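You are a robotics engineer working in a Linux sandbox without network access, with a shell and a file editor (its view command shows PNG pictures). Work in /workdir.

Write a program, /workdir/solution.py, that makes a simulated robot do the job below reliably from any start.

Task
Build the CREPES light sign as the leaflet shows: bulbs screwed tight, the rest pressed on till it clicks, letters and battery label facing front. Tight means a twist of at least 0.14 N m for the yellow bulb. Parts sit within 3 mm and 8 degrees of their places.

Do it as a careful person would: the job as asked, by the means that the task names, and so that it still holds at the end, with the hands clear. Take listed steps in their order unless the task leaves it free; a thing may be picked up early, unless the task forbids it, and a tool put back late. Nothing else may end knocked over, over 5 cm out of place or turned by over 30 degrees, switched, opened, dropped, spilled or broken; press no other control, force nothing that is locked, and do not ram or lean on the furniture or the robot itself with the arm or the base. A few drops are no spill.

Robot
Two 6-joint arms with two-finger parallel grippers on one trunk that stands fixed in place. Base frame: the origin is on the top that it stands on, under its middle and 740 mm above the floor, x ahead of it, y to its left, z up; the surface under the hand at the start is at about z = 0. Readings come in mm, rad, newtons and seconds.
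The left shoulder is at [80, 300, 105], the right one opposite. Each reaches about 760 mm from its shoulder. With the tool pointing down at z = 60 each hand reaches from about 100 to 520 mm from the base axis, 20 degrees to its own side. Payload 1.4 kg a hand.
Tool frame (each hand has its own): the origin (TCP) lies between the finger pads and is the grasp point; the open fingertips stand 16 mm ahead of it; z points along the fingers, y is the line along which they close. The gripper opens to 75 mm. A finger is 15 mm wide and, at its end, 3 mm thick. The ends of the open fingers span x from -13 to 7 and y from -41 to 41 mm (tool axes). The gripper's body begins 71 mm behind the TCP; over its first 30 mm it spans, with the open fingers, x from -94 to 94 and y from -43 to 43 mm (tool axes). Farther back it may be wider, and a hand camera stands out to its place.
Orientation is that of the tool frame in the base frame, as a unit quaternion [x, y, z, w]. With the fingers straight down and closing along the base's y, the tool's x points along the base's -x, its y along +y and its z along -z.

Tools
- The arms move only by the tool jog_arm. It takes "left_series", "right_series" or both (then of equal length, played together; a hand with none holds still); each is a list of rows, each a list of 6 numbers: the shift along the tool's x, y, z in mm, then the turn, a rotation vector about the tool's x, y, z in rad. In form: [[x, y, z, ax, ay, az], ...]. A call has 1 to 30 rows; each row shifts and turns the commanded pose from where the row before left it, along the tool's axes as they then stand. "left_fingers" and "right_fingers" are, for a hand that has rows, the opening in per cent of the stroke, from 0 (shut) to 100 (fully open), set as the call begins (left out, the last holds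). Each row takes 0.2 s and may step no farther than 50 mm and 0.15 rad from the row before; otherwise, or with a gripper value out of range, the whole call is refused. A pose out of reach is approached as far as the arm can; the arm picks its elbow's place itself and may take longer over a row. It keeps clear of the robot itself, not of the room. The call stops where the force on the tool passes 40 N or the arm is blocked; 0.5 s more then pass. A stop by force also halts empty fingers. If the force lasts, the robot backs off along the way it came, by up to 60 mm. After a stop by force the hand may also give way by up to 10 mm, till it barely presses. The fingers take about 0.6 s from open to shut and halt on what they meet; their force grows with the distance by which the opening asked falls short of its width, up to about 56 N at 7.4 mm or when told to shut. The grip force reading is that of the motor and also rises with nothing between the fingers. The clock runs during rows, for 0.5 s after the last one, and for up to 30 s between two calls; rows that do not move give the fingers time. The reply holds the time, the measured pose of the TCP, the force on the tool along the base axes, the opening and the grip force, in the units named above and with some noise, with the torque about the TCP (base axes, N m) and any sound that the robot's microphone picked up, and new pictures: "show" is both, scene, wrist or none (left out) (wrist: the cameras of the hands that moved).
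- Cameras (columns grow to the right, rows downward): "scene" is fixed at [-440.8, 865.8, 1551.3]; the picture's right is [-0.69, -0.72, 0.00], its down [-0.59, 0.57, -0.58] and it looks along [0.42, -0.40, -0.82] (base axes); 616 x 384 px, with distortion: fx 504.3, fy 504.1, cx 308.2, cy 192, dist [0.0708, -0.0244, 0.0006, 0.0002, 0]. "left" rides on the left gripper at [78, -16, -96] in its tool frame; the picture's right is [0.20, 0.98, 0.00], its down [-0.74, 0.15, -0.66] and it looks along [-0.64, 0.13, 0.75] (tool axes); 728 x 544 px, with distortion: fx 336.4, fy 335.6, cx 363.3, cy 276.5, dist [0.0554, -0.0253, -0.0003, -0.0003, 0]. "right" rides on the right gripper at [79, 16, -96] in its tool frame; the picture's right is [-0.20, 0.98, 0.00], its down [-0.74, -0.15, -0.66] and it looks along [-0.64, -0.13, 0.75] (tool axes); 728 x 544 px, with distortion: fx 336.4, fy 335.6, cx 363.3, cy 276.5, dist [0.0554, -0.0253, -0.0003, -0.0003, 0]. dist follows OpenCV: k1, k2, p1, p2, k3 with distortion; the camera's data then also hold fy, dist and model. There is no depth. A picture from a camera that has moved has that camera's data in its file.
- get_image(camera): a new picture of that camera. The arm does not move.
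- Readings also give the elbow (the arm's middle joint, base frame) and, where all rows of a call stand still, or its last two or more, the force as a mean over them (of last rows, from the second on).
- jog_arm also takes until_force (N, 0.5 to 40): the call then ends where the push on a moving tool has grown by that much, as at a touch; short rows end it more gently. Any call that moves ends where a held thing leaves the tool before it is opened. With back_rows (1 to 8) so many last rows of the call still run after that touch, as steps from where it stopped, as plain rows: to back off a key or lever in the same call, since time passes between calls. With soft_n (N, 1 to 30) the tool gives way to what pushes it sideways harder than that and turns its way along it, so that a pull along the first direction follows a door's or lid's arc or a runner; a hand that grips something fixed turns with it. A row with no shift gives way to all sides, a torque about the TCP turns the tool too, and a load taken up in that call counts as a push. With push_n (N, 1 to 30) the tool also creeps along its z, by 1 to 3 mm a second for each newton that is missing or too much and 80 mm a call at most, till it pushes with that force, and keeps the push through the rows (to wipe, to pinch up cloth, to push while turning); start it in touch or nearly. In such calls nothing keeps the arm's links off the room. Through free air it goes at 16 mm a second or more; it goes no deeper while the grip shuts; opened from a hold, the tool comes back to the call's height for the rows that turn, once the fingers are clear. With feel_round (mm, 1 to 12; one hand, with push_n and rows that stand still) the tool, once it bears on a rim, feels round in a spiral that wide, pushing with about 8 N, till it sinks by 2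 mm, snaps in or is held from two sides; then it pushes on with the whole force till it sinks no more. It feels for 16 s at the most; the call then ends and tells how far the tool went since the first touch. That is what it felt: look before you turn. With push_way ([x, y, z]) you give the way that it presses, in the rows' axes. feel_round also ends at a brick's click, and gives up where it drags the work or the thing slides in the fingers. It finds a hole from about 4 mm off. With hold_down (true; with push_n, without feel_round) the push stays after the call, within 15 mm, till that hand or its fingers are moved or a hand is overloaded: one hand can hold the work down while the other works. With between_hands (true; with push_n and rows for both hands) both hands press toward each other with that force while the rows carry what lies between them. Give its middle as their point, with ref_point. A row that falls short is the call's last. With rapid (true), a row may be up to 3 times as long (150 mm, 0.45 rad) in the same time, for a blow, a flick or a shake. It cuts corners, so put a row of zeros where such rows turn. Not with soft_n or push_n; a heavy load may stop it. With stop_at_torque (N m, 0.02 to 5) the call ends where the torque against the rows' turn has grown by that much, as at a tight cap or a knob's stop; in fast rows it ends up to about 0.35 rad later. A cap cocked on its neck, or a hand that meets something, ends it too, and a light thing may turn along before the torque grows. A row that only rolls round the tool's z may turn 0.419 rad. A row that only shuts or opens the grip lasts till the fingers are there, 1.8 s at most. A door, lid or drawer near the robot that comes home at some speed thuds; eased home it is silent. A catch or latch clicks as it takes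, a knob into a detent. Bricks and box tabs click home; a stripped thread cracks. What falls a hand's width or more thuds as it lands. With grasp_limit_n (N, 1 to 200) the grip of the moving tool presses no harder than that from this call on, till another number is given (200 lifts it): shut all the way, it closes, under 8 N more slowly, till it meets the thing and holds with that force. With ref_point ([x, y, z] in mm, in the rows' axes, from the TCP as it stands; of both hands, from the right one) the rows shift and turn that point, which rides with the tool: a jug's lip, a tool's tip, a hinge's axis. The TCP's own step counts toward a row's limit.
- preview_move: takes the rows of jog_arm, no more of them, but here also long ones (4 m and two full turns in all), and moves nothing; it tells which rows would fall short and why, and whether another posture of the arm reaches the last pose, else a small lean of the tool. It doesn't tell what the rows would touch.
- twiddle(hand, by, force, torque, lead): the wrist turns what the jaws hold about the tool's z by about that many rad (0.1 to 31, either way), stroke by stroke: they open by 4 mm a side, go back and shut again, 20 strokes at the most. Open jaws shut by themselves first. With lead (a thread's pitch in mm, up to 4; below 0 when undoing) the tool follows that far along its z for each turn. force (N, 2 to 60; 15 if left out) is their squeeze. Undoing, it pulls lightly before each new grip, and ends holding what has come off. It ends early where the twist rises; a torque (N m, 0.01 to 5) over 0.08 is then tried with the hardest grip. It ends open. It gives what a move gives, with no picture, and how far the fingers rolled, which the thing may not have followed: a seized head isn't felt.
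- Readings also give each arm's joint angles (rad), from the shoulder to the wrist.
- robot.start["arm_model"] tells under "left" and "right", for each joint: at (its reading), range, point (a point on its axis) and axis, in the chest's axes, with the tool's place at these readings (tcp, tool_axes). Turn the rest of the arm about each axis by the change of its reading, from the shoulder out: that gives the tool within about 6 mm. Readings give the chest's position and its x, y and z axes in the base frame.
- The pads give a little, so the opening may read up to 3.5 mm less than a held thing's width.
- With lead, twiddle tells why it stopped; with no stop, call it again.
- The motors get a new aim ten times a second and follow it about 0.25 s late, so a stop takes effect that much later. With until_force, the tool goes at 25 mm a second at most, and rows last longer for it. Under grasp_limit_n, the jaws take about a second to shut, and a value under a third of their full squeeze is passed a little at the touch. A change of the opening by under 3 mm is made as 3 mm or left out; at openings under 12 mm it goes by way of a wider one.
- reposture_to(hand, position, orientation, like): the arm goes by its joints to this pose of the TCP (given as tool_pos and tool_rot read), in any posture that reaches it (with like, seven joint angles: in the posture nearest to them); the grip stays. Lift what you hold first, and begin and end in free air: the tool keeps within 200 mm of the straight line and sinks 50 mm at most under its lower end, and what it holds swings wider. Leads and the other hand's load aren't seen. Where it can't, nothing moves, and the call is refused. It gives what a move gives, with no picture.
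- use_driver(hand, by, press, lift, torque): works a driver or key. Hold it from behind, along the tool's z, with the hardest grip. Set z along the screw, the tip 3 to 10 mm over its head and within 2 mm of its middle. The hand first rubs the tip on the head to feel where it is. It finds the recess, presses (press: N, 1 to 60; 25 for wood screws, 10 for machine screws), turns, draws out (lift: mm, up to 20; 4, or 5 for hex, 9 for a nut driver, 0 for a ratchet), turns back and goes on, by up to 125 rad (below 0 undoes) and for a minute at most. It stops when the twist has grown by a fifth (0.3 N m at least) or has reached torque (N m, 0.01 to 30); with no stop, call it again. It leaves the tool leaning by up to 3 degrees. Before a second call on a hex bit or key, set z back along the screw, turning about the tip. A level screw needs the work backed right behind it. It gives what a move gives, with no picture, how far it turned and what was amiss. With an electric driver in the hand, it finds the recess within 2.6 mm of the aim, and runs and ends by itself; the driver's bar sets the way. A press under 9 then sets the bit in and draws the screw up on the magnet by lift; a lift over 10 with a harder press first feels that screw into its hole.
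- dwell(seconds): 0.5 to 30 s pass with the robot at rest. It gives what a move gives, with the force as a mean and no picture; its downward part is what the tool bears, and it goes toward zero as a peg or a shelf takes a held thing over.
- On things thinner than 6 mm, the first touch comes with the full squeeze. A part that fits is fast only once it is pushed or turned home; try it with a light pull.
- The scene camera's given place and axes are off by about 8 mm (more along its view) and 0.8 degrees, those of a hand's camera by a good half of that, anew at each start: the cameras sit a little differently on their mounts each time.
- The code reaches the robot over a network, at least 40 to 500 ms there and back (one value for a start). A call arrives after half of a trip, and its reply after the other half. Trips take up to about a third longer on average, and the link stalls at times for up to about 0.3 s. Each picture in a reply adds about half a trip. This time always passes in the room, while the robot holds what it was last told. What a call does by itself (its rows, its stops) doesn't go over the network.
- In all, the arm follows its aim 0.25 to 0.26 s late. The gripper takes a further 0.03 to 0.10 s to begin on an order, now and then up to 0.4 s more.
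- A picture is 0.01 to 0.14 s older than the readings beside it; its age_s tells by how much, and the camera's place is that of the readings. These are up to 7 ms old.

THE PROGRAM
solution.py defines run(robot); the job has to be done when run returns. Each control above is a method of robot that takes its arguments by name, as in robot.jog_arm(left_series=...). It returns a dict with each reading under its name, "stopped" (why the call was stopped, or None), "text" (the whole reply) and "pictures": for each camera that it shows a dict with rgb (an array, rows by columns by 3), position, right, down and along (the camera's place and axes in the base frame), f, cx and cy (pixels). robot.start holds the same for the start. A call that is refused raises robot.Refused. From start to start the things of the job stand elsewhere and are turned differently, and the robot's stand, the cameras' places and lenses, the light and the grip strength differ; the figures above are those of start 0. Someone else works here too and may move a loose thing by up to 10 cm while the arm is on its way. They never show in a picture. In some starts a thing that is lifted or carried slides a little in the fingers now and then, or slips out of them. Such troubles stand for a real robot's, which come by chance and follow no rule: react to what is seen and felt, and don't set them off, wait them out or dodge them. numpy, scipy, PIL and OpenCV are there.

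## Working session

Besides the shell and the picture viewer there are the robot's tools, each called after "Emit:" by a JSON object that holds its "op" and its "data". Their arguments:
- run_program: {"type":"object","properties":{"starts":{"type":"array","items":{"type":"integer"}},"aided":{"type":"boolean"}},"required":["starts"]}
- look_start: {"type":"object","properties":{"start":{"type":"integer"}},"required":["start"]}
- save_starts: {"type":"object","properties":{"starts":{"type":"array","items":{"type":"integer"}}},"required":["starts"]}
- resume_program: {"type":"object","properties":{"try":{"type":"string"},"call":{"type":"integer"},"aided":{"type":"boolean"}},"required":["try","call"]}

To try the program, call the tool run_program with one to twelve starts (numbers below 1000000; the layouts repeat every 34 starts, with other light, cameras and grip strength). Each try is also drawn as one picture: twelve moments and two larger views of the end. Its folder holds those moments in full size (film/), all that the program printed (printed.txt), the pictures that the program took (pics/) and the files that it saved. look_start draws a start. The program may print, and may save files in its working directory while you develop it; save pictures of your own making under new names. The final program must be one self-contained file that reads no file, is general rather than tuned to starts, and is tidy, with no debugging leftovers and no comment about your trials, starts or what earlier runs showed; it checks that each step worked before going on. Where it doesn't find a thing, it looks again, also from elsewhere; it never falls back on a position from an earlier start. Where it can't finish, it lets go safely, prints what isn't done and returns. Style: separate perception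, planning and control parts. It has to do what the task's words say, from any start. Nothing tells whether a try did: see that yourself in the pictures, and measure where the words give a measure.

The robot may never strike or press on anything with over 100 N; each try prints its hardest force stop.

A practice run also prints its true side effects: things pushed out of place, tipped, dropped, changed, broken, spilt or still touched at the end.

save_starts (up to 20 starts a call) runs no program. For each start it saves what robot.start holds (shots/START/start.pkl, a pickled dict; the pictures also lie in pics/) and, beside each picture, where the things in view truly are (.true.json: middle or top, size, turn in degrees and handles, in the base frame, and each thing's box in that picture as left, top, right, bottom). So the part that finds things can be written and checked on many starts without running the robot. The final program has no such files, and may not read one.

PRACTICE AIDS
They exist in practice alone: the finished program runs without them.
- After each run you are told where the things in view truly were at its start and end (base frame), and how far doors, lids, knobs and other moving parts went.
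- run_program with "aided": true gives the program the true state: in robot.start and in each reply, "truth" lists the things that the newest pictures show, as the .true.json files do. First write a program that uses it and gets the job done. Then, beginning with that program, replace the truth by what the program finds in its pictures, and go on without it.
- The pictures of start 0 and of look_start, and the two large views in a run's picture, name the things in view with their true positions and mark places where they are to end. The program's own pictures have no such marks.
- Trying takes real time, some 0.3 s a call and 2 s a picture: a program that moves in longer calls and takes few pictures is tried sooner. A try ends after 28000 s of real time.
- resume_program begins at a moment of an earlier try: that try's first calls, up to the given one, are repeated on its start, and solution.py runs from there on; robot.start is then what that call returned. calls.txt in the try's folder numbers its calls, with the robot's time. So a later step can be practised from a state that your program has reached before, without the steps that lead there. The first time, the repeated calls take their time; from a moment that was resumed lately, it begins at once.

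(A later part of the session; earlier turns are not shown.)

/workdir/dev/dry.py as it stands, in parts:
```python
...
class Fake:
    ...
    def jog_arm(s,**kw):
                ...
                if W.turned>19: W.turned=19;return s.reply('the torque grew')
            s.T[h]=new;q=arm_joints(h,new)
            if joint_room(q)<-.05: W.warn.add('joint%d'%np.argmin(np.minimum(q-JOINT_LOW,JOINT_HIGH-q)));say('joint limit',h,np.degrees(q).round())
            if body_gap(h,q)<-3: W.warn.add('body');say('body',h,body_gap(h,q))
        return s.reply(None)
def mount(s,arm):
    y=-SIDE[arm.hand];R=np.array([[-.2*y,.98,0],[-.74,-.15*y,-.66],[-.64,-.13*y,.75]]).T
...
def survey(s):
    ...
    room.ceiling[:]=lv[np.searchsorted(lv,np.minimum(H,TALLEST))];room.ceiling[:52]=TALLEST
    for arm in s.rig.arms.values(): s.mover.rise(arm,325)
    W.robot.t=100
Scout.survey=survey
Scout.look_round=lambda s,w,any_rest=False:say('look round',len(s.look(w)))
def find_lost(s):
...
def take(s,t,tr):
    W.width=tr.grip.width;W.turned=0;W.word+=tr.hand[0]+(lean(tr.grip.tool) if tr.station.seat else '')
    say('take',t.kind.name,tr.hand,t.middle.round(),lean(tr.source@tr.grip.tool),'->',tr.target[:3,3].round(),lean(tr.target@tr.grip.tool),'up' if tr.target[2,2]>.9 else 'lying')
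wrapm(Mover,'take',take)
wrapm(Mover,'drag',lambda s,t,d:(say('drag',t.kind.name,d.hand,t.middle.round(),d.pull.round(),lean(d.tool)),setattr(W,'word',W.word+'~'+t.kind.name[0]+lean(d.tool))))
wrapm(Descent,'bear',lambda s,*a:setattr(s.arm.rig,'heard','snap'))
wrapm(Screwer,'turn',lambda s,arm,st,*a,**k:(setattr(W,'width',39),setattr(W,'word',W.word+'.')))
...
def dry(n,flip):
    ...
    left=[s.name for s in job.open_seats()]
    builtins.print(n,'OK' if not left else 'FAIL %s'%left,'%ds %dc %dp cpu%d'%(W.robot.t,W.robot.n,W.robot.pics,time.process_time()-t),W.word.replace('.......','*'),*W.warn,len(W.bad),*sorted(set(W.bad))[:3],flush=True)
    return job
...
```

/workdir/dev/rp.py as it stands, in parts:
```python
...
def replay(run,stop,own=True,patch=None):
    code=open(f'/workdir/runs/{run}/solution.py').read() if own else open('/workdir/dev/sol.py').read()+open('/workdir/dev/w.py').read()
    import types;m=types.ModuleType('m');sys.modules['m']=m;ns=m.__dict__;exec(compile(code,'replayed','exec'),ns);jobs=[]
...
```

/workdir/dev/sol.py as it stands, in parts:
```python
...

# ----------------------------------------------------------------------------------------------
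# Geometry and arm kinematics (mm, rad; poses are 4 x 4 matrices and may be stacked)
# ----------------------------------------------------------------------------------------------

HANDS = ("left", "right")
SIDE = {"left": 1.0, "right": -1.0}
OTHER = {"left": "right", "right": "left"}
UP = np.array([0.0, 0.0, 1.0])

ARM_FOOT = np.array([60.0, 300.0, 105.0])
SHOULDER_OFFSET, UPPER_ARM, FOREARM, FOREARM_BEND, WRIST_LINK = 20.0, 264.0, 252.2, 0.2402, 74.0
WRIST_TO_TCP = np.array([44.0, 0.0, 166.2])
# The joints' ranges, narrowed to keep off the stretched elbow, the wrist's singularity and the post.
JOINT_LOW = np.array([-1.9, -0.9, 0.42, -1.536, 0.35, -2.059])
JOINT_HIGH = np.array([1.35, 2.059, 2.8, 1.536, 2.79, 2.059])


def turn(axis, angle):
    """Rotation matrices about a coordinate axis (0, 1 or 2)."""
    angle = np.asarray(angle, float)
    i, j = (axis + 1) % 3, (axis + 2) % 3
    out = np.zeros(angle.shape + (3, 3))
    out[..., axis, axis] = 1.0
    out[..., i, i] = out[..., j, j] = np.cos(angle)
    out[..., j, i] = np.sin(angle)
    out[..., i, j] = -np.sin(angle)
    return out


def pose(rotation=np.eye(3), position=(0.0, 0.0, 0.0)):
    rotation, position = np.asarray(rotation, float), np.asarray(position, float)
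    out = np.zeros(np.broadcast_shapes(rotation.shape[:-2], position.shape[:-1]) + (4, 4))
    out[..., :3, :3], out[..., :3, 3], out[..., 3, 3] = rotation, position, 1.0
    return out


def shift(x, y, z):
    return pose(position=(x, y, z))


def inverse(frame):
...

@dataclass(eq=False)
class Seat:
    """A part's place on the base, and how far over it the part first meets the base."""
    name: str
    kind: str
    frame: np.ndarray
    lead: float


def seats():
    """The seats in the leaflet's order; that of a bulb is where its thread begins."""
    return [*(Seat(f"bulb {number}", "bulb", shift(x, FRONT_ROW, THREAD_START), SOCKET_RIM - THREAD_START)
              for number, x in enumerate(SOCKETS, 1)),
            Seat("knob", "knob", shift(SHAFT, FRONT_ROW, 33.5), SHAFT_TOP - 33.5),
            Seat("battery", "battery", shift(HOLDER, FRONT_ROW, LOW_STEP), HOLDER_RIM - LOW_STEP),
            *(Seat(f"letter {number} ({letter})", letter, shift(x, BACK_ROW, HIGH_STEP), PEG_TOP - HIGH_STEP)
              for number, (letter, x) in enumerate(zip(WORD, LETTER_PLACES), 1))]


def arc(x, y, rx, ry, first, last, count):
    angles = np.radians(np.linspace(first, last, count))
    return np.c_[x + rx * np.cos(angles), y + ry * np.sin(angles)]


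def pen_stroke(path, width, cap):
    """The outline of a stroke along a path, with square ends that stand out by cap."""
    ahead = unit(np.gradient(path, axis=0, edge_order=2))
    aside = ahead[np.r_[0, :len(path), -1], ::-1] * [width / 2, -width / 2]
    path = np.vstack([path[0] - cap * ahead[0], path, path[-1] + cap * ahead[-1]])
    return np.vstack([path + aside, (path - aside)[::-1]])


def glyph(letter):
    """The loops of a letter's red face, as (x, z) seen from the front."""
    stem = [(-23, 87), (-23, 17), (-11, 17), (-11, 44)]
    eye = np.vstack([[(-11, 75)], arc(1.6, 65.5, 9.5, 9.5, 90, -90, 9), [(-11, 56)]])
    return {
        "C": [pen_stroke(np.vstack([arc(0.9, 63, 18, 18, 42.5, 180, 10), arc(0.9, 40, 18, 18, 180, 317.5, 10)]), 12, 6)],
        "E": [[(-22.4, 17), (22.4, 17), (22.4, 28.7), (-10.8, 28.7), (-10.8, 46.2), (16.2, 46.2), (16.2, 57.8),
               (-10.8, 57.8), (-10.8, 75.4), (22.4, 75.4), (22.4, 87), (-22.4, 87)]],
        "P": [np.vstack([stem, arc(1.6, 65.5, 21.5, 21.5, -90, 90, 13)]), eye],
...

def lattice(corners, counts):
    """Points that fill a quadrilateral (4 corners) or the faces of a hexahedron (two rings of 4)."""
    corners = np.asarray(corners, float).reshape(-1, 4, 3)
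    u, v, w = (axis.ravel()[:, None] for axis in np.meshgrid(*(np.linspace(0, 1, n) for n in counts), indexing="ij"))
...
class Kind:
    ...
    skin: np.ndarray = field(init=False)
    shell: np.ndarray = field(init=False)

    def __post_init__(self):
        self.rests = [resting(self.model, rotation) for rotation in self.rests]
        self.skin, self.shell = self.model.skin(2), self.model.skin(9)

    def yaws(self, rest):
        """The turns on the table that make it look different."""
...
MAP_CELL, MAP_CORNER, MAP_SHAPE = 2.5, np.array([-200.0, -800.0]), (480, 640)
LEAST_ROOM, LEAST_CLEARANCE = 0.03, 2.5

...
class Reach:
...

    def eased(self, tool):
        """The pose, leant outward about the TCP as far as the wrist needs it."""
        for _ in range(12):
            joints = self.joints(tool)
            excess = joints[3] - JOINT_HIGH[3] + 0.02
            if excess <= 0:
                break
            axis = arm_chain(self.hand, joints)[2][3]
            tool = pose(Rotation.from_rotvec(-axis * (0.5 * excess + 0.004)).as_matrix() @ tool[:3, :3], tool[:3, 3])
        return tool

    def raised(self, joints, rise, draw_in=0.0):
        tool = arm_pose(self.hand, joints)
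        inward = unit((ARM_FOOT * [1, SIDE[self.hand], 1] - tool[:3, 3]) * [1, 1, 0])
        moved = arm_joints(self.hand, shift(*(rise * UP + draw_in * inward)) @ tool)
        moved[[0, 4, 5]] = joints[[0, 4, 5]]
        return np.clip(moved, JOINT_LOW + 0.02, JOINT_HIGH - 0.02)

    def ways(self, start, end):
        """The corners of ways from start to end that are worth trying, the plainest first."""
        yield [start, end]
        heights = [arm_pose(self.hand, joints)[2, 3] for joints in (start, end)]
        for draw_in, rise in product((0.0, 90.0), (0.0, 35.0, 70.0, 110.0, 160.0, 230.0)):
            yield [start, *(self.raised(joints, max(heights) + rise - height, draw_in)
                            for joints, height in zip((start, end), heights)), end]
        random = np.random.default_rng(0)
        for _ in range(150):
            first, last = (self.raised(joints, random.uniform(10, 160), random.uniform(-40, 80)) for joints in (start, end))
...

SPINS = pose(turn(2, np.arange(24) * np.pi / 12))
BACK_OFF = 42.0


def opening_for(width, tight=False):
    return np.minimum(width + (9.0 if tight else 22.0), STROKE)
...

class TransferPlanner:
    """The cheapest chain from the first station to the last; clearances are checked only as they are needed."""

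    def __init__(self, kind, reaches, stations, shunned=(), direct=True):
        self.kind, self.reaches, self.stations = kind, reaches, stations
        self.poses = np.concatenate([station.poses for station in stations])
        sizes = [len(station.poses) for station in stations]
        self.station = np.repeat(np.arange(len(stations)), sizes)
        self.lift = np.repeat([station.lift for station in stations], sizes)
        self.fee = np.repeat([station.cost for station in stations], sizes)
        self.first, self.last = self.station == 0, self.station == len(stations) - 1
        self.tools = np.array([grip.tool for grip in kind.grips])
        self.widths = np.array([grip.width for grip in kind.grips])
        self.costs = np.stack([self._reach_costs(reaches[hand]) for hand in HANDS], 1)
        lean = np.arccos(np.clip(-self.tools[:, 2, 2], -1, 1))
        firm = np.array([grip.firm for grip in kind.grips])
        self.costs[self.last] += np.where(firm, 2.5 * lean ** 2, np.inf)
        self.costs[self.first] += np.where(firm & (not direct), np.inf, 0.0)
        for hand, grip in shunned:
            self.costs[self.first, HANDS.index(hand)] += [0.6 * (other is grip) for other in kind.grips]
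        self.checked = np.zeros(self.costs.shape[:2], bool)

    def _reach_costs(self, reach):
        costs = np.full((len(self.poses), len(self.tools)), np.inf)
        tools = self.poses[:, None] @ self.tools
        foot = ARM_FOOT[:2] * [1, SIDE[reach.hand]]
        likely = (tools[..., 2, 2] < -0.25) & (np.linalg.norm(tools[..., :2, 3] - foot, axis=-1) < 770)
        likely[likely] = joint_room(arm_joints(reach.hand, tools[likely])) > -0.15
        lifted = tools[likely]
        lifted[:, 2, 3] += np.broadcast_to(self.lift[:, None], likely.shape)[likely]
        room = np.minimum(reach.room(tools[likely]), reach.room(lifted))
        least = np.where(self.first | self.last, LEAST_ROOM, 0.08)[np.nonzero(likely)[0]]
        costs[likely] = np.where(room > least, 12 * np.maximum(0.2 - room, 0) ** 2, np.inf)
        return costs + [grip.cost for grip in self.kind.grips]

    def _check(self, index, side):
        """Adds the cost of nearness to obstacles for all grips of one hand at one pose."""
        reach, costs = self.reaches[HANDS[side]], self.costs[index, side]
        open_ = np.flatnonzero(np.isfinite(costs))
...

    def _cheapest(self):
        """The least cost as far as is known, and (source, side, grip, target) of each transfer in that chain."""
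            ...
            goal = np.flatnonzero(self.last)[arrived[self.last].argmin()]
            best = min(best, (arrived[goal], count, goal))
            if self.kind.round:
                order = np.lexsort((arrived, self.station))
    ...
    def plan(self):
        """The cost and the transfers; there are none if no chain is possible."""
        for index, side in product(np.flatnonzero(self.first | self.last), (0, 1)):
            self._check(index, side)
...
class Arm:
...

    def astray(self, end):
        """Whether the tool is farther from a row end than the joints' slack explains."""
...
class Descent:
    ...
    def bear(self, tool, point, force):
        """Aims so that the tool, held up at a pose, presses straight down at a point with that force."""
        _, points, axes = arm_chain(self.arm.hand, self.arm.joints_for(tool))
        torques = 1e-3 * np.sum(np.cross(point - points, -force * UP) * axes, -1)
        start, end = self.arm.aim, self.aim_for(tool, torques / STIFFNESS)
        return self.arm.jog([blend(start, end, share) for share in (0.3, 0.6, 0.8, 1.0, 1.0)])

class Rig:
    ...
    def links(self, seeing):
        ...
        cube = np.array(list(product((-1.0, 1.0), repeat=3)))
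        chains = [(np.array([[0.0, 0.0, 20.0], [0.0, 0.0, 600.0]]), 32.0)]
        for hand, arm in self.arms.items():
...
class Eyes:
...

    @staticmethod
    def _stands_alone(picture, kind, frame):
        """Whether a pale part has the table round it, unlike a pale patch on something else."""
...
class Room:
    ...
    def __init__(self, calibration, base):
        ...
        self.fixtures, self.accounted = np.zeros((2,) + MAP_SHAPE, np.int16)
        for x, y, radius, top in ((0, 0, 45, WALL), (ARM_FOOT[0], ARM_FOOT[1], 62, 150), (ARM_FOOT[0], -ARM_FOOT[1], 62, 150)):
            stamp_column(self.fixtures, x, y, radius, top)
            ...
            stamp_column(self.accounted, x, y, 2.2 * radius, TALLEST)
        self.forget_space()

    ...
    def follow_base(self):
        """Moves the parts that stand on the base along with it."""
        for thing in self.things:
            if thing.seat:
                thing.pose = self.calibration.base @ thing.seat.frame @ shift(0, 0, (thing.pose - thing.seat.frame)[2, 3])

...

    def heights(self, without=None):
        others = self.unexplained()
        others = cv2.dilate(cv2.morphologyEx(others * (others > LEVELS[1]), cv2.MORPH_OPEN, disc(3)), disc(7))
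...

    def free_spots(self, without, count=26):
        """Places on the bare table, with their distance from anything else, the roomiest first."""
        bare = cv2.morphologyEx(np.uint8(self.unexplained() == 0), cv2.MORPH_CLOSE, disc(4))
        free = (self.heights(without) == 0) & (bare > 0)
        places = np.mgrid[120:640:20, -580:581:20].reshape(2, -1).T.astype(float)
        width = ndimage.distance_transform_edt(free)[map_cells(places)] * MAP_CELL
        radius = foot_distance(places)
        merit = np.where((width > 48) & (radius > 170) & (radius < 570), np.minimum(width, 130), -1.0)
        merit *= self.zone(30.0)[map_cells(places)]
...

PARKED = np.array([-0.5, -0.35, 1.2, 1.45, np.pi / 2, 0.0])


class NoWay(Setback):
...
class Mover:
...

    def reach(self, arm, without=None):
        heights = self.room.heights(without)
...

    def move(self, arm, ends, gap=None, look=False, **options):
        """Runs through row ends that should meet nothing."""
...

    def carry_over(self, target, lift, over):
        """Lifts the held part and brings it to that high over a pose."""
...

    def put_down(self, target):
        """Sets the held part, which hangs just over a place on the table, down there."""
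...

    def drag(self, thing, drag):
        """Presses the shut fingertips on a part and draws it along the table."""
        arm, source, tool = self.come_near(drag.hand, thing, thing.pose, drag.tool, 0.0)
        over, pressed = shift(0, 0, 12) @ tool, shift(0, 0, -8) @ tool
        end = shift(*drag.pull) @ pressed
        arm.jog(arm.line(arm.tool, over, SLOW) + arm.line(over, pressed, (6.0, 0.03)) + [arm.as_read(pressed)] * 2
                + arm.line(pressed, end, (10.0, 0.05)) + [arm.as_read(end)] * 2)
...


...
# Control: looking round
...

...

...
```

```bash
cd /workdir/dev; python3 trace.py 012_start22 67 70; cat > a.py <<'E'
from u import *
ims=[]
for s in (8,26,2,30):
    S=pickle.load(open(f'/workdir/shots/{s}/start.pkl','rb'));p=S['pictures']['scene'];z=4
    im=np.uint8(255*(p['rgb'][...,::-1]/255.)**.55);im=cv2.resize(im,None,fx=z,fy=z,interpolation=cv2.INTER_CUBIC)
    R=np.array([p['right'],p['down'],p['along']])
    def px(P):
        c=(np.atleast_2d(P)-p['position'])@R.T;u=c[:,:2]/c[:,2:];r=(u**2).sum(1,keepdims=True);u=u*(1+p['dist'][0]*r+p['dist'][1]*r*r)
        return ((u*p['f']+[p['cx'],p['cy']]+.5)*z).astype(int)
    for y in (300,-300):
        cv2.polylines(im,[px(np.c_[np.array(rectangle(24,96,y-100,y+100)),np.zeros(4)])],True,(0,255,0))
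    cv2.polylines(im,[px(np.c_[arc(0,0,63,63,0,360,30),np.zeros(30)])],True,(0,255,0))
    for y in (300,-200):
        c=px([90,y,0])[0];ims.append(cv2.copyMakeBorder(im,300,300,300,300,0)[c[1]+300-200:c[1]+300+200,c[0]+300-200:c[0]+300+200])
mont(ims,4,scale=.85)
E
python3 a.py
```

```text
67 jog l 230.6 19 cmd [220.3 184.6 -40. ] pos [540.4 347.5  77.4] err [-4.3  3.2 -2.7] dq [-0.3 -0.7  1.8 -0.6  0.1 -0.4] F [-2.9, -0.1, -0.4] {'left_fingers': 0.0}
68 jog l 236.6 25 cmd [-60.1 -93.6 -46.5] pos [504.8 257.6  42.8] err [20.3  6.9  9.2] dq [-0.5 -0.3 -0.8 -3.6  1.8 -0.8] F [3.4, 2.5, 10.2] {}
69 jog l 237.7 2 cmd [20.7  6.9 48.9] pos [506.1 258.4  79.5] err [ 0.9  0.8 -3. ] dq [-0.1  0.5 -0.2 -0.   0.   0. ] F [0.2, 0.5, -1.2] {}
70 jog l 239.0 3 cmd [ 0.9  0.9 37. ] pos [506.1 259.4 118.6] err [ 0.   1.  -0.9] dq [-0.1 -0.1  0.4 -0.4  0.1  0.1] F [-1.2, -0.1, 0.2] {}
```

View /workdir/pics/a.png

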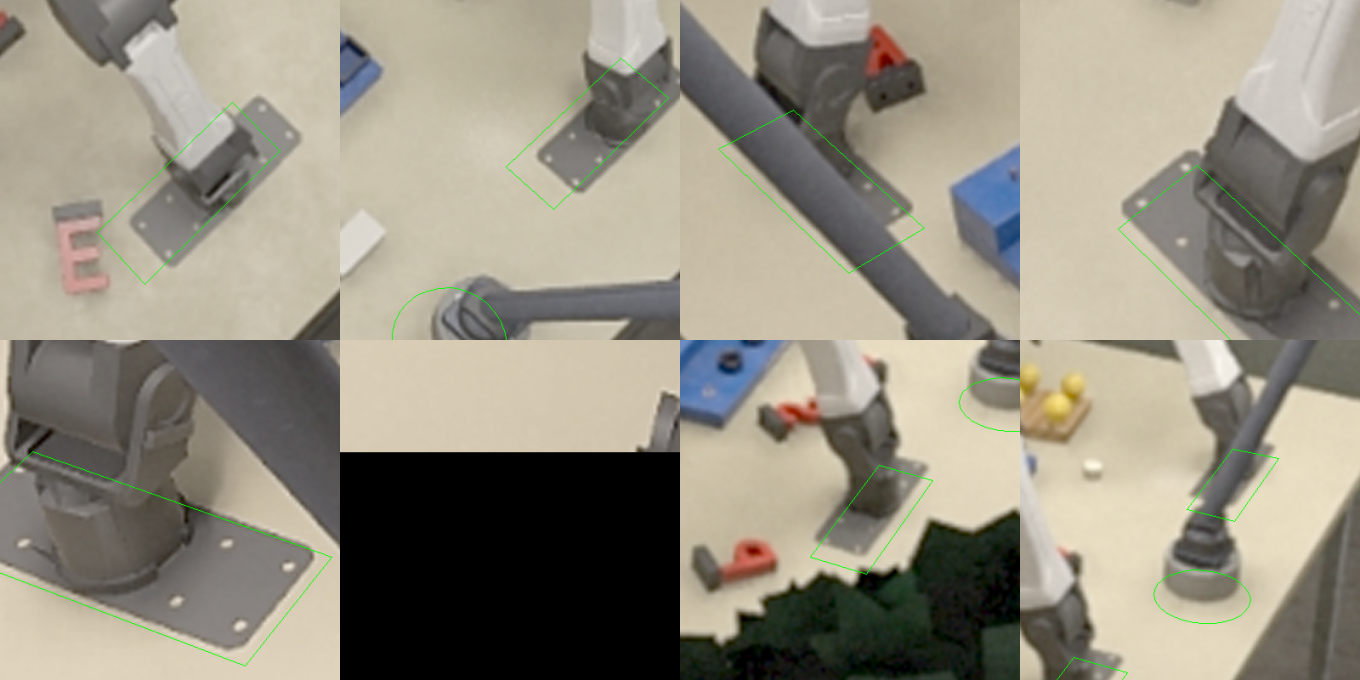

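```bash
cd /workdir/dev; cat > a.py <<'E'
from u import *
ims=[]
for s in (8,26,30,22,0,13):
    S=pickle.load(open(f'/workdir/shots/{s}/start.pkl','rb'));p=S['pictures']['scene'];z=1
    im=np.uint8(255*(p['rgb'][...,::-1]/255.)**.65).copy()
    R=np.array([p['right'],p['down'],p['along']]);print(s,p['position'])
    def px(P):
        c=(np.atleast_2d(P)-p['position'])@R.T;u=c[:,:2]/c[:,2:];r=(u**2).sum(1,keepdims=True);u=u*(1+p['dist'][0]*r+p['dist'][1]*r*r)
        return ((u*p['f']+[p['cx'],p['cy']]+.5)*z).astype(int)
    for k in px(np.outer(np.arange(0,801,100),UP)): cv2.circle(im,tuple(k.tolist()),2,(0,255,0),-1)
    ims.append(im)
mont(ims,3,scale=.75)
E
python3 a.py
```

```text
8 [ -66.2  465.3 1434.8]
26 [-360.5 -721.6 1012.7]
30 [-577.  1811.1 1260.9]
22 [-589.3 -823.5 1360. ]
0 [-440.8  865.8 1551.3]
13 [ 115.7 -335.1 1106.3]
```

View /workdir/pics/a.png

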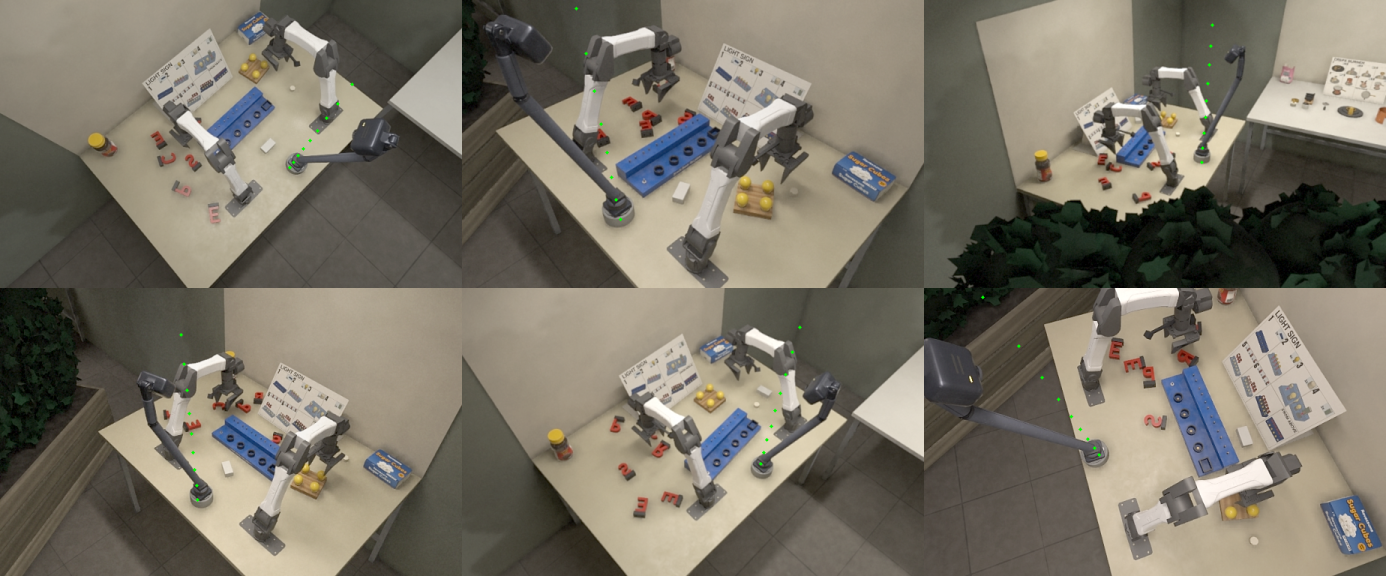

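```bash
cd /workdir; python3 - <<'E'
import sys;sys.path.insert(0,'dev')
from ed import *
sub('70','[0.0, 0.0, 600.0]]), 32.0)','[-220.0, 0.0, 600.0]]), 32.0)')
between('78','        for x, y, radius, top in ((0, 0, 45','        self.forget_space()','''        for x, y, radius, top in ((0, 0, 52, WALL), (ARM_FOOT[0], ARM_FOOT[1], 56, 150), (ARM_FOOT[0], -ARM_FOOT[1], 56, 150)):
            stamp_column(self.fixtures, x, y, radius, top)
            stamp_column(self.accounted, x, y, 2.4 * radius, TALLEST)
        plate = np.mgrid[-38:39:2, -102:103:2, -100:-99].reshape(3, -1).T
        stamp_points(self.fixtures, np.vstack([plate + ARM_FOOT * [1, side, 1] for side in (-1, 1)]))
''')
between('78','    def heights(self','        others = self.unexplained()','''    def heights(self, without=(), coming=()):
        """The map of heights without some parts, and with others that are yet to come."""
''')
sub('78','''        for thing in self.things:
            if thing is not without:
''','''        for thing in [*self.things, *coming]:
            if thing not in without:
''')
sub('78','def free_spots(self, without, count=26)','def free_spots(self, thing, count=26)')
sub('78','self.heights(without) == 0','self.heights([thing]) == 0')
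sub('78','(radius > 170) & (radius < 570)','(radius > 190) & (radius < 570)')
sub('78','np.mgrid[120:640:20','np.mgrid[140:640:20')
between('80','    def reach(self','    def move(','''    def reach(self, arm, *without, coming=()):
        """What an arm can do while the other is parked, leaving some parts out of account."""
        heights = self.room.heights(without, coming)
        parked, points, _ = arm_chain(OTHER[arm.hand], PARKED)
        for x, y, _ in np.linspace(points[2], parked[:3, 3], 5):
            stamp_column(heights, x, y, 85, WALL)
        return Reach(arm.shape, self.rig.calibration, Terrain(heights))

    def reaches(self, *without, coming=()):
        return {hand: self.reach(arm, *without, coming=coming) for hand, arm in self.rig.arms.items()}

''')
between('60','    def eased','    def raised','''    def eased(self, tool):
        """The pose, leant outward about the TCP as far as the wrist and the elbow need it."""
        for _ in range(12):
            joints = self.joints(tool)
            excess = max(joints[3] - JOINT_HIGH[3] + 0.02, 0.15 * (JOINT_LOW[2] - joints[2]))
            if excess <= 0:
                break
            axis = arm_chain(self.hand, joints)[2][3]
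            tool = pose(Rotation.from_rotvec(-axis * (0.5 * excess + 0.004)).as_matrix() @ tool[:3, :3], tool[:3, 3])
        return tool

    def lifting_room(self, tools, lift):
        """The room at poses and that much higher; none where the fingers would not point down."""
        room = np.full(tools.shape[:-2], -1.0)
        likely = (tools[..., 2, 2] < -0.25) & (norm(tools[..., :2, 3] - ARM_FOOT[:2] * [1, SIDE[self.hand]], axis=-1) < 770)
        likely[likely] = joint_room(arm_joints(self.hand, tools[likely])) > -0.15
        lifted = tools[likely]
        lifted[:, 2, 3] += np.broadcast_to(lift, likely.shape)[likely]
        room[likely] = np.minimum(self.room(tools[likely]), self.room(lifted))
        return room

    def entry_clearance(self, tools, gaps):
        """The clearance of the hand as it comes to poses along its own axis."""
        clear = np.min([self.clearance(tools @ shift(0, 0, -back), gaps) for back in (0, 20, BACK_OFF)], 0)
        return np.where(body_gap(self.hand, self.joints(tools @ shift(0, 0, -BACK_OFF))) > 0, clear, -1.0)

''')
sub('60','LEAST_ROOM, LEAST_CLEARANCE = 0.03, 2.5','LEAST_ROOM, LEAST_CLEARANCE, BACK_OFF = 0.03, 2.5, 42.0')
sub('65','BACK_OFF = 42.0\n','')
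sub('55','''    shell: np.ndarray = field(init=False)
''','''    shell: np.ndarray = field(init=False)
    tools: np.ndarray = field(init=False)
    widths: np.ndarray = field(init=False)
''')
sub('55','''self.model.skin(2), self.model.skin(9)
''','''self.model.skin(2), self.model.skin(9)
        self.tools, self.widths = np.array([grip.tool for grip in self.grips]), np.array([grip.width for grip in self.grips])
''')
sub('55','''    def yaws(self, rest):''','''    def alike(self, frame):
        """The poses that can not be told from one."""
        return frame @ SPINS if self.round else frame[None]

    def yaws(self, rest):''')
sub('65','SPINS = pose(turn(2, np.arange(24) * np.pi / 12))\n\n','')
sub('55','''

def lattice''','''
SPINS = pose(turn(2, np.arange(24) * np.pi / 12))


def lattice''')
between('65','@dataclass\nclass Station','@dataclass\nclass Transfer','''def good_grips(reaches, kind, frame):
    """How many grips take a part that rests on the table with room to spare."""
    poses = kind.alike(frame)[::3]
    tools, gaps = poses[:, None] @ kind.tools, np.tile(opening_for(kind.widths), (len(poses), 1))
    count = 0
    for reach in reaches.values():
        roomy = reach.lifting_room(tools, 12.0) > 0.07
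        count += np.sum(reach.entry_clearance(tools[roomy], gaps[roomy]) > 5.0) if roomy.any() else 0
    return count


@dataclass
class Station:
    """Poses in which a part may be left, how far it must go straight up there, what that costs, and the seat there."""
    poses: np.ndarray
    lift: float
    cost: float = 0.0
    seat: Seat = None


''')
between('65','class TransferPlanner','    def _cheapest','''class TransferPlanner:
    """The cheapest chain from a station to one of some goals; clearances are checked only as they are needed."""

    def __init__(self, kind, reaches, start, layovers, goals, shunned=(), fewest=1, later_reaches=None):
        self.kind, self.stations, self.fewest = kind, [start, *layovers, *goals], fewest
        self.reaches, self.later_reaches = reaches, later_reaches or reaches
        self.poses = np.concatenate([station.poses for station in self.stations])
        self.station = np.repeat(np.arange(len(self.stations)), [len(station.poses) for station in self.stations])
        self.lift, self.fee, self.seated = np.array([(station.lift, station.cost, station.seat is not None)
                                                     for station in self.stations])[self.station].T
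        self.first, self.last = self.station == 0, self.station > len(layovers)
        self.free_choice = ~self.first & (self.seated == 0)
        self.costs = np.stack([self._reach_costs(reaches[hand]) for hand in HANDS], 1)
        lean = np.arccos(np.clip(-kind.tools[:, 2, 2], -1, 1))
        self.costs[self.seated > 0] += np.where([grip.firm for grip in kind.grips], 2.5 * lean ** 2, np.inf)
        for hand, grip in shunned:
            self.costs[self.first, HANDS.index(hand)] += [0.6 * (other is grip) for other in kind.grips]
        self.checked = np.zeros(self.costs.shape[:2], bool)

    def _reach_costs(self, reach):
        room = reach.lifting_room(self.poses[:, None] @ self.kind.tools, self.lift[:, None])
        least = np.where(self.free_choice, 0.08, LEAST_ROOM)[:, None]
        return np.where(room > least, 12 * np.maximum(0.2 - room, 0) ** 2, np.inf) + [grip.cost for grip in self.kind.grips]

    def _check(self, index, side):
        """Adds the cost of nearness to obstacles and of a cramped arm for all grips of one hand at one pose."""
        reach = (self.reaches if self.first[index] else self.later_reaches)[HANDS[side]]
        costs = self.costs[index, side]
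        open_ = np.flatnonzero(np.isfinite(costs))
        tools = self.poses[index] @ self.kind.tools[open_]
        clear = reach.entry_clearance(tools, opening_for(self.kind.widths[open_], self.seated[index]))
        joints = reach.joints(tools)
        cramp = np.maximum(np.c_[joints[:, 0] - 1.0, joints[:, 2] - 2.2, joints[:, 1:4].sum(1) - 3.5], 0.0).sum(1)
        least = 5.0 if self.free_choice[index] else LEAST_CLEARANCE
        costs[open_] += np.where(clear > least, 0.005 * np.maximum(14 - clear, 0) ** 2 + 0.6 * cramp, np.inf)
        self.checked[index, side] = True

''')
sub('65','''            best = min(best, (arrived[goal], count, goal))
''','''            best = min(best, (arrived[goal], count, goal)) if count >= self.fewest else best
''')
sub('65','len(self.tools))','len(self.kind.grips))')
sub('65','np.flatnonzero(self.first | self.last), (0, 1))','np.flatnonzero(~self.free_choice), (0, 1))')
between('66','@dataclass\nclass Drag',None,'''@dataclass
class Drag:
    """A tool pose with the shut fingertips on top of a part, and the pull along the table."""
    hand: str
    tool: np.ndarray
    pull: np.ndarray


def pressing_place(kind, frame, way):
    """A flat place on top of a part, so far behind its middle that it does not tip when it is drawn along a way."""
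    heights = np.zeros(MAP_SHAPE, np.int16)
    stamp_points(heights, carry(frame, kind.skin))
    low, high = cv2.erode(heights, disc(2)), cv2.dilate(heights, disc(2))
    cells = np.argwhere((low > 0.5 * heights.max()) & (high - low <= 6))
    places = np.c_[MAP_CORNER + MAP_CELL * (cells + 0.5), heights[tuple(cells.T)] - 1.0]
    wanted = carry(frame, kind.model.middle) - 0.45 * heights.max() * way
    return places[norm(places - wanted, axis=1).argmin()]


def pressing_tools(hand, place):
    """Tool poses in which the shut fingertips touch a place from above, and how awkward each is."""
    outward = place - ARM_FOOT * [1, SIDE[hand], 1]
    aside, tilt, roll = np.mgrid[-0.9:0.91:0.45, -0.9:1.31:0.1, -2:3].reshape(3, -1)
    rotations = turn(2, np.arctan2(outward[1], outward[0]) + aside) @ turn(1, np.pi - tilt) @ turn(2, roll * np.pi / 4)
    front, back = FINGER[0][1:3], FINGER[1][2]
    tips = carry(pose(rotations), [(x, y, FINGER[0][0]) for x in front for y in (-2.8, 2.8)])
    weights = np.exp(-tips[..., 2:] + tips[..., 2:].min(1, keepdims=True))
    lowest = np.sum(tips * weights, 1) / weights.sum(1)
    steep = carry(pose(rotations), [back, 0.0, FINGER[1][0]])[:, 2] > lowest[:, 2] + 8.0
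    return pose(rotations, place - lowest)[steep], (np.abs(tilt) + 0.15 * np.abs(aside) + 0.02 * np.abs(roll))[steep]


def drag_along(reaches, kind, frame, pull):
    """The handiest way to draw a part along the table by a pull, or None."""
    place, options = pressing_place(kind, frame, unit(pull)), []
    for hand, reach in reaches.items():
        tools, costs = pressing_tools(hand, place)
        ends = np.stack([tools, shift(*pull) @ tools])
        roomy = reach.lifting_room(ends, 12.0).min(0) > 0.04
        tools, costs = tools[roomy], costs[roomy]
        if len(tools):
            along = pose(position=np.outer(np.linspace(0, 1, 2 + int(norm(pull) / 25)), pull))[:, None] @ tools
            clear = np.minimum(reach.clearance(along, 0.0).min(0), reach.entry_clearance(tools, 0.0))
            costs = np.where((clear > 3.0) & (reach.room(along).min(0) > 0.04), costs + 0.005 * np.maximum(14 - clear, 0) ** 2, np.inf)
            options.append((costs.min(), Drag(hand, tools[costs.argmin()], pull)))
    cost, drag = min(options, key=lambda option: option[0], default=(np.inf, None))
    return drag if np.isfinite(cost) else None


def free_pulls(terrain, kind, frame, random):
    """For each of some directions, the pulls (the least first) by which a part can slide without meeting anything."""
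    outline = carry(frame, kind.shell) * [1, 1, 0] + 9 * UP
    for angle in (random.uniform() + np.arange(24)) * np.pi / 12:
        pulls = np.outer(np.arange(0, 261, 20), turn(2, angle)[:, 0])
        beside = terrain.clearance(outline + pulls[:, None])
        yield pulls[np.logical_and.accumulate(beside >= min(beside[0], 8.0))]
''')
open('src/86_plans.py','w').write('''# ----------------------------------------------------------------------------------------------
# Planning: which part to move next, and how
# ----------------------------------------------------------------------------------------------

NEIGHBOURHOOD = 210.0


def lift_at(thing):
    """How far a part has to go straight up from where it rests."""
    if thing.seat:
        return thing.seat.lead + 8.0
    return 24.0 if thing.kind.name == "bulb" or carry(thing.pose, thing.kind.shell)[:, 2].min() > 15.0 else 12.0


class Strategist:
    """Plans transfers and drags for the parts as the room now holds them."""

    def __init__(self, room, kinds, reaches, random):
        self.room, self.kinds, self.reaches, self.random = room, kinds, reaches, random
        self.daring = 0

    def station_at(self, seat, cost=0.0):
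        return Station(self.kinds[seat.kind].alike(self.room.calibration.base @ seat.frame), seat.lead + 10.0, cost, seat)

    def layovers(self, thing, seat=None):
        """The stations at which a part can be left on its way to a seat."""
        kind = thing.kind
        if kind.name == "bulb":
            return [self.station_at(other, 0.5) for other in self.room.empty_seats(kind) if other is not seat]
        return [Station(shift(*place, 0) @ SPINS @ rest, 12.0,
                        0.002 * max(0.0, 110.0 - width) + self.random.uniform(0, 0.01 + 0.1 * self.daring))
                for place, width in self.room.free_spots(thing) for rest in kind.rests[:kind.layovers]
                if width > 62 or abs(rest[2, 2]) > 0.9]

    def _chain(self, thing, layovers, goals, **options):
        here = Station(thing.kind.alike(thing.pose), lift_at(thing), seat=thing.seat)
        return TransferPlanner(thing.kind, self.reaches(thing), here, layovers, goals, thing.shunned, **options).plan()

    def to_seat(self, things, seat):
        """The part with the cheapest chain of transfers to a seat, and that chain (empty if there is none)."""
        plans = [(*self._chain(thing, self.layovers(thing, seat), [self.station_at(seat)],
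                               fewest=2 if seat.kind == "battery" and not thing.oriented else 1), thing) for thing in things]
        _, chain, thing = min(plans, key=lambda plan: (plan[0], foot_distance(plan[2].middle)))
        return thing, chain

    def coming(self, thing):
        """The parts that will be on the base by the time that a part has its turn."""
        seats = self.room.seats[:self.room.seats.index(self.room.empty_seats(thing.kind)[-1])]
        return [Thing(self.kinds[seat.kind], self.room.calibration.base @ seat.frame) for seat in seats]

    def gets_hemmed_in(self, thing):
        """Whether the sign, as it grows, will stand in the way of a part that lies near it."""
        loose = [other for other in self.room.things if not other.seat]
        off_base = np.abs(carry(inverse(self.room.calibration.base), thing.middle)[:2]) - [210.0, 75.0]
        return off_base.max() < 150.0 and not good_grips(self.reaches(*loose, coming=self.coming(thing)), thing.kind, thing.pose)

    def aside(self, thing, place):
        """A transfer that leaves a part lying well away from a place, or None."""
        goals = [station for station in self.layovers(thing) if norm((station.poses[0, :3, 3] - place)[:2]) > NEIGHBOURHOOD + 40.0]
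        for station in goals:
            station.cost += 0.5 * (carry(station.poses[0], thing.kind.shell)[:, 2].max() > 45.0)
        chain = goals and self._chain(thing, [], goals, later_reaches=self.reaches(thing, coming=self.coming(thing)))[1]
        return chain[0] if chain else None

    def drag(self, thing, anyhow=False):
        """A drag after which a lying part can be taken well, or (anyhow) lies nearer to an arm; else None."""
        kind, frame = thing.kind, thing.pose
        if kind.name == "bulb" or carry(frame, kind.shell)[:, 2].max() > 45.0 or thing.seat:
            return None
        reaches, later, options = self.reaches(thing), self.reaches(thing, coming=self.coming(thing)), []
        for pulls in free_pulls(Terrain(self.room.heights([thing])), kind, frame, self.random):
            gains = -np.abs(foot_distance(thing.middle + pulls) - 360.0)
            grips = [min(good_grips(later, kind, shift(*pull) @ frame), 6) for pull in pulls]
            for k in range(2, len(pulls)):
                if min(grips[k - 1:k + 1]):
                    options.append((norm(pulls[k]) / 250.0 - 0.1 * sum(grips[k - 1:k + 1]), pulls[k]))
                elif anyhow:
                    options.append((4.0 - (gains[k] - gains[0] + 0.5 * norm(pulls[k])) / 200.0, pulls[k]))
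        drags = (drag_along(reaches, kind, frame, pull) for _, pull in sorted(options, key=lambda option: option[0]))
        return next(filter(None, drags), None)

    def neighbours(self, thing, place):
        """The other loose parts near a place, the nearest first."""
        others = [other for other in self.room.things if other is not thing and not other.seat and other.kind.name != "bulb"]
        others.sort(key=lambda other: norm((other.middle - place)[:2]))
        return [other for other in others if norm((other.middle - place)[:2]) < NEIGHBOURHOOD]
''')
sub('90','''        self.setbacks = 0

    def open''','''        self.strategist = Strategist(self.room, self.kinds, self.mover.reaches, self.random)

    def open''')
between('90','        for seat in sockets + self','    def advance','''        for seat in sockets + self.room.seats[len(SOCKETS):]:
            if seat in (sockets[0], self.room.seats[-len(WORD)]):
                self.look_ahead()
            self.fill(seat)

    def attempt(self, name, step, *arguments):
        """Does a step; after a setback, gets ready to go on."""
        try:
            step(*arguments)
        except Setback as setback:
            print(f"{name}: {setback}")
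            self.strategist.daring += 1
            if isinstance(setback, BaseAstray):
                self.scout.find_base()
            self.put_away()

    def look_ahead(self):
        """Moves the parts that the growing sign would hem in."""
        for _ in range(2):
            self.scout.find_lost()
            for thing in list(self.room.things):
                if thing in self.room.things and not thing.seat and thing.kind.name != "bulb" and self.strategist.gets_hemmed_in(thing):
                    self.attempt(thing.kind.name, self.move_aside, thing, self.rig.calibration.base[:3, 3])

    def fill(self, seat):
        self.strategist.daring = 0
        for _ in range(MOST_MOVES):
            self.attempt(seat.name, self.advance, seat)
            if seat not in self.open_seats():
                return

''')
between('90','        thing, chain = self.choose','    def deliver','''        thing, chain = self.strategist.to_seat(things, seat)
        if chain:
            self.transfer(thing, chain[0])
        else:
            self.make_reachable(thing, seat)

    def transfer(self, thing, transfer):
        lift = lift_at(thing)
        self.mover.take(thing, transfer)
        self.deliver(transfer.station, transfer.target, lift)

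''')
between('90','    @staticmethod\n    def lift_at','    def put_away','''    def move_aside(self, thing, place):
        """Carries or draws a part away from a place, if that can be done; returns whether it was."""
        transfer = self.strategist.aside(thing, place)
        if transfer:
            self.transfer(thing, transfer)
            return True
        return self.draw(thing)

    def draw(self, thing, anyhow=False):
        drag = self.strategist.drag(thing, anyhow)
        if drag:
            self.mover.drag(thing, drag)
        return drag is not None

    def make_reachable(self, thing, seat):
        """With no chain of transfers: draws the part to a better place, looks for free space, or clears some."""
        self.strategist.daring += 1
        at_hand = good_grips(self.mover.reaches(thing), thing.kind, thing.pose) > 0
        if not at_hand and self.draw(thing):
            return
        place = (self.rig.calibration.base @ seat.frame)[:3, 3] if at_hand else thing.middle
        points = table_points(place, 200.0, 20)
        unseen = self.room.unexplained()[map_cells(points)] > LEVELS[1]
        if unseen.any() and (len(thing.views) < 2 or self.strategist.daring % 3 == 0):
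            self.scout.look_round(Wish(points[unseen], 300.0, tried=thing.views))
        elif not any(self.move_aside(other, place) for other in self.strategist.neighbours(thing, place)):
            self.draw(thing, anyhow=True)

''')
sub('90','stations = self.layovers(thing)','stations = self.strategist.layovers(thing)')
between('80','    def carry_over','    def put_down','''    def carry_over(self, target, lift, over, spare=0.0):
        """Lifts the held part and brings it to that high over a pose, or up to spare higher if there is room."""
        hold, first = self.hold, []
        arm, here, reach = hold.arm, hold.arm.tool, self.reach(hold.arm, hold.thing)
        if lift:
            first += arm.line(here, shift(0, 0, lift) @ here, SLOW)
            first += arm.line(shift(0, 0, lift) @ here, reach.eased(shift(0, 0, lift + 15) @ here), STEADY)
        for height in over + np.linspace(spare, 0.0, 1 + int(spare / 8)):
            tool = reach.eased(hold.tool_for(shift(0, 0, height) @ target))
            if reach.room(tool) > -0.02 and reach.clearance(tool, arm.gap) > LEAST_CLEARANCE:
                break
        self.travel(arm, reach.joints(tool), first=first)

''')
sub('82','self.mover.carry_over(target, lift, seat.lead + 42.0)','self.mover.carry_over(target, lift, seat.lead + 11.0, 32.0)')
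between('80','    def drag(self',None,'''    def drag(self, thing, drag):
        """Presses the shut fingertips on a part, draws it along the table, and measures it where it ends up."""
        arm, source, tool = self.come_near(drag.hand, thing, thing.pose, drag.tool, 0.0)
        over = shift(0, 0, 12) @ tool
        slide = pose(position=np.outer(np.linspace(0, 1, 2 + int(norm(drag.pull) / 10)), drag.pull) - 4.0 * UP) @ tool
        pressed = [arm_pose(arm.hand, arm.joints_for(step) + arm.bearing(step, step[:3, 3], DRAG_PRESS)) for step in slide]
        stopped = arm.jog(arm.line(arm.tool, over, SLOW) + paced(np.array([arm.as_read(over), pressed[0]]), (6.0, 0.03))
                          + pressed[:1] + pressed + pressed[-1:])
        thing.pose, thing.shunned = shift(*(arm.tool - tool)[:2, 3], 0) @ source, []
        here, reach = arm.tool, self.reach(arm, thing)
        over = reach.eased(shift(0, 0, 14) @ here)
        self.move(arm, arm.line(here, over, SLOW) + arm.line(over, reach.eased(over @ shift(0, 0, -25)), STEADY), look=True)
        self.sight(arm, thing, thing.pose)
        self.checked(stopped)
''')
sub('80','''1.45, np.pi / 2, 0.0])
''','''1.45, np.pi / 2, 0.0])
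DRAG_PRESS = 3.0
''')
sub('70','''    def astray(self''','''    def bearing(self, tool, point, force):
        """What to add to the joints' aim so that the tool, held up at a pose, presses straight down at a point."""
        _, points, axes = arm_chain(self.hand, self.joints_for(tool))
        return 1e-3 * np.sum(np.cross(point - points, -force * UP) * axes, -1) / STIFFNESS

    def astray(self''')
between('70','        _, points, axes = arm_chain(self.arm.hand, self.arm.joints_for(tool))','        return self.arm.jog([blend','''        start, end = self.arm.aim, self.aim_for(tool, self.arm.bearing(tool, point, force))
''')
sub('81','''        self._map(pictures, self._study(pictures))
''','''        self._map(pictures, self._study(pictures))
        for _ in range(5):
            if any(map(self.room.lacks, self.eyes.kinds.values())):
                self.look_round(self.table)
''')
s=open('dev/w.py').read()
s=s.replace("hook(Job,'choose'","hook(Strategist,'to_seat'")
s=s.replace("hook(Eyes,'find_nearby'","hook(Strategist,'aside',lambda s,c,b,t,p:note('ASIDE',t.kind.name,t.middle.round(),c and '%s>%s'%(c.hand[0],c.target[:3,3].round())))\nhook(Strategist,'drag',lambda s,d,b,t,*a:note('DRAG',t.kind.name,t.middle.round(),*a,d and '%s %s %d'%(d.hand,d.pull.round(),57.3*np.arccos(-d.tool[2,2])),'cpu %.1f'%(time.process_time()-b)),lambda *a:time.process_time())\nhook(Eyes,'find_nearby'")
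s=s.replace("note('  dragged',d.hand,d.pull,57.3*np.arccos(-d.tool[2,2]))","note('  dragged to',t.middle.round())")
open('dev/w.py','w').write(s)
s=open('dev/dry.py').read()
s=s.replace("""            s.T[h]=new;q=arm_joints(h,new)
""","""            W.sweep+=[blend(s.T[h],new,k) for k in (.33,.66,1)];s.T[h]=new;q=arm_joints(h,new)
""").replace("""        return s.reply(None)
def mount""","""        collide(s,h);return s.reply(None)
def collide(s,h):
    T=np.array(W.sweep);W.sweep=[];job=W.job;hold=job.mover.hold
    if not job.rig.calibration.sightings: return
    H=W.true.copy();sh=job.rig.arms[h].shape
    for t in job.room.things+job.room.lost:
        if not(hold and t is hold.thing) and t is not W.target: stamp_points(H,carry(t.pose,t.kind.skin))
    for n,P in (('hand',carry(T,sh.opened(s.gap[h]))),('arm',sh.arm(arm_joints(h,T))))+((('load',carry(T,carry(hold.in_tool,hold.thing.kind.shell))),) if hold and hold.arm.hand==h and sys._getframe(4).f_code.co_name in('move','travel') else ()):
        d=(P[...,2]-H[map_cells(P)]);k=np.unravel_index(d.argmin(),d.shape)
        if d.min()<-3: W.warn.add('HIT-'+n);say('HIT',n,h,P[k].round(),d.min().round(),[sys._getframe(k).f_code.co_name for k in (4,5,6,7)])
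def mount""").replace("    W.robot.t=100\n","    W.robot.t=100;W.true=truemap(L);stamp_points(W.true,carry(C.base,room.base_skin))\n")
s=s.replace("    job=Job(W.robot)\n","    W.sweep=[];W.target=None;job=W.job=Job(W.robot)\n")
s=s.replace("wrapm(Mover,'take',take)","wrapm(Mover,'take',take)\nwrapm(Mover,'sight',lambda s,a,t,*x:setattr(W,'target',t));wrapm(Screwer,'inspect',lambda s,a,t:setattr(W,'target',t))\nwrapm(Mover,'travel',lambda s,*a,**k:setattr(W,'target',None))")
s=s.replace("W.word+=tr.hand[0]+(","W.word+=('+'+t.kind.name[0] if sys._getframe(3).f_code.co_name=='move_aside' else '')+tr.hand[0]+(")
s=s.replace("'~'+t.kind.name[0]+lean(d.tool)","'~%s%s/%d'%(t.kind.name[0],lean(d.tool),norm(d.pull))")
s=s.replace("W.word.replace('.......','*')","W.word.replace('.','')")
s=s.replace("Scout.look_round=lambda s,w,any_rest=False:say('look round',len(s.look(w)))","Scout.look_round=lambda s,w,any_rest=False:(say('look round',len(s.look(w))),setattr(W,'word',W.word+'?'))")
open('dev/dry.py','w').write(s)
s=open('dev/st.py').read().replace("    job=Job(W.robot);","    W.sweep=[];W.target=None;job=W.job=Job(W.robot);W.true=np.zeros(MAP_SHAPE,np.int16);")
open('dev/st.py','w').write(s)
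s=open('dev/u.py').read().replace('room.free_spots(None)','room.free_spots(None)');open('dev/u.py','w').write(s)
E
sed -i "s/    for arm in s.rig.arms.values(): s.mover.rise(arm,325)/    W.true=np.zeros(MAP_SHAPE,np.int16)\n&/" dev/dry.py
cd dev; time python3 dry.py -v 22 2>&1 | tail -60
```

```text
 100 drag P left [566. 307.  13.] [-70. -39.   0.] 11
 114 take bulb right [ 351. -245.   37.] 24 -> [322. 158.  42.] 24 up
 131 HIT load right [ 348. -251.    6.] -17.0 ['move', 'travel', 'new', 'carry_over']
 231 take bulb right [ 371. -318.   37.] 7 -> [322.  86.  42.] 7 up
 246 HIT load right [ 372. -323.    6.] -17.0 ['move', 'travel', 'new', 'carry_over']
 345 take bulb right [ 425. -225.   37.] 0 -> [322.  14.  42.] 0 up
 366 HIT load right [ 429. -220.    6.] -17.0 ['move', 'travel', 'new', 'carry_over']
 466 take bulb right [ 444. -299.   37.] 0 -> [322. -58.  42.] 0 up
 481 HIT load right [ 448. -294.    6.] -17.0 ['move', 'travel', 'new', 'carry_over']
 581 drag knob right [ 639. -301.   10.] [-90. -43.   0.] 34
 593 take knob right [ 542. -344.   10.] 0 -> [ 180. -120.    0.] 0 up
 610 take knob left [ 180. -120.   10.] 0 -> [322. 225.  34.] 0 up
 638 HIT hand left [330. 230.  28.] -6.0 ['bear', 'new', 'press_home', 'deliver']
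 640 HIT hand left [330. 229.  28.] -6.0 ['bear', 'new', 'press_home', 'deliver']
 643 take battery left [189.  38.  15.] 30 -> [380. 340.   1.] 59 up
 676 take battery left [380. 340.  38.] 24 -> [ 322. -129.   30.] 24 up
 703 take C left [473. 398.  13.] 14 -> [349. 522.  16.] 14 lying
 730 take C left [360. 480.  13.] 39 -> [500. 420.   0.] 55 up
 747 take C left [500. 420.  43.] 7 -> [407. 205.  62.] 7 up
 777 drag R left [680. 303.  13.] [-128.   56.    0.] 45
 791 take R left [546. 360.  13.] 5 -> [329. 511.  16.] 5 lying
 808 take R left [360. 480.  13.] 24 -> [500. 420.   0.] 70 up
 826 take R left [500. 420.  44.] 14 -> [407. 143.  62.] 14 up
 854 take E left [240. 532.  13.] 24 -> [500. 420.   0.] 70 up
 873 take E left [500. 420.  44.] 21 -> [407.  81.  62.] 21 up
 903 take P left [494. 269.  13.] 5 -> [378. 498.  16.] 5 lying
 919 take P left [400. 460.  13.] 24 -> [520. 380.   0.] 70 up
 936 take P left [520. 380.  44.] 21 -> [407.  19.  62.] 21 up
 966 take E left [261. 388.  13.] 24 -> [ 180. -120.    0.] 70 up
 988 take E right [ 180. -120.   44.] 21 -> [407. -43.  62.] 21 up
1026 look round 1
1035 look round 1
1042 look round 1
1042 drag S left [490.   6.  13.] [  0. 260.   0.] 5
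1061 drag S left [489. 268.  13.] [ 2. 80.  0.] 0
1070 take S left [490. 349.  13.] 4 -> [442. 302.  16.] 4 lying
1087 take S left [420. 340.  13.] 34 -> [180. 120.   0.] 59 up
1112 joint limit left [  10.   -3.  127.   87.   36. -126.]
1112 take S right [180. 120.  43.] 13 -> [ 407. -105.   62.] 13 up
1113 joint limit left [   8.   -4.  125.   87.   38. -124.]
22 OK 1142s 390c 105p cpu65 ~P11/80 bu:r24 bu:r7 bu:r0 bu:r0 kn:~k34/100rl0 ba:ll24 C:lll7 R:~R45/140lll14 E:ll21 P:lll21 E:lr21 S:???~S5/260~S0/80llr13 joint5 HIT-load HIT-hand 0
real	1m6.380s
user	1m5.528s
sys	0m0.955s
```

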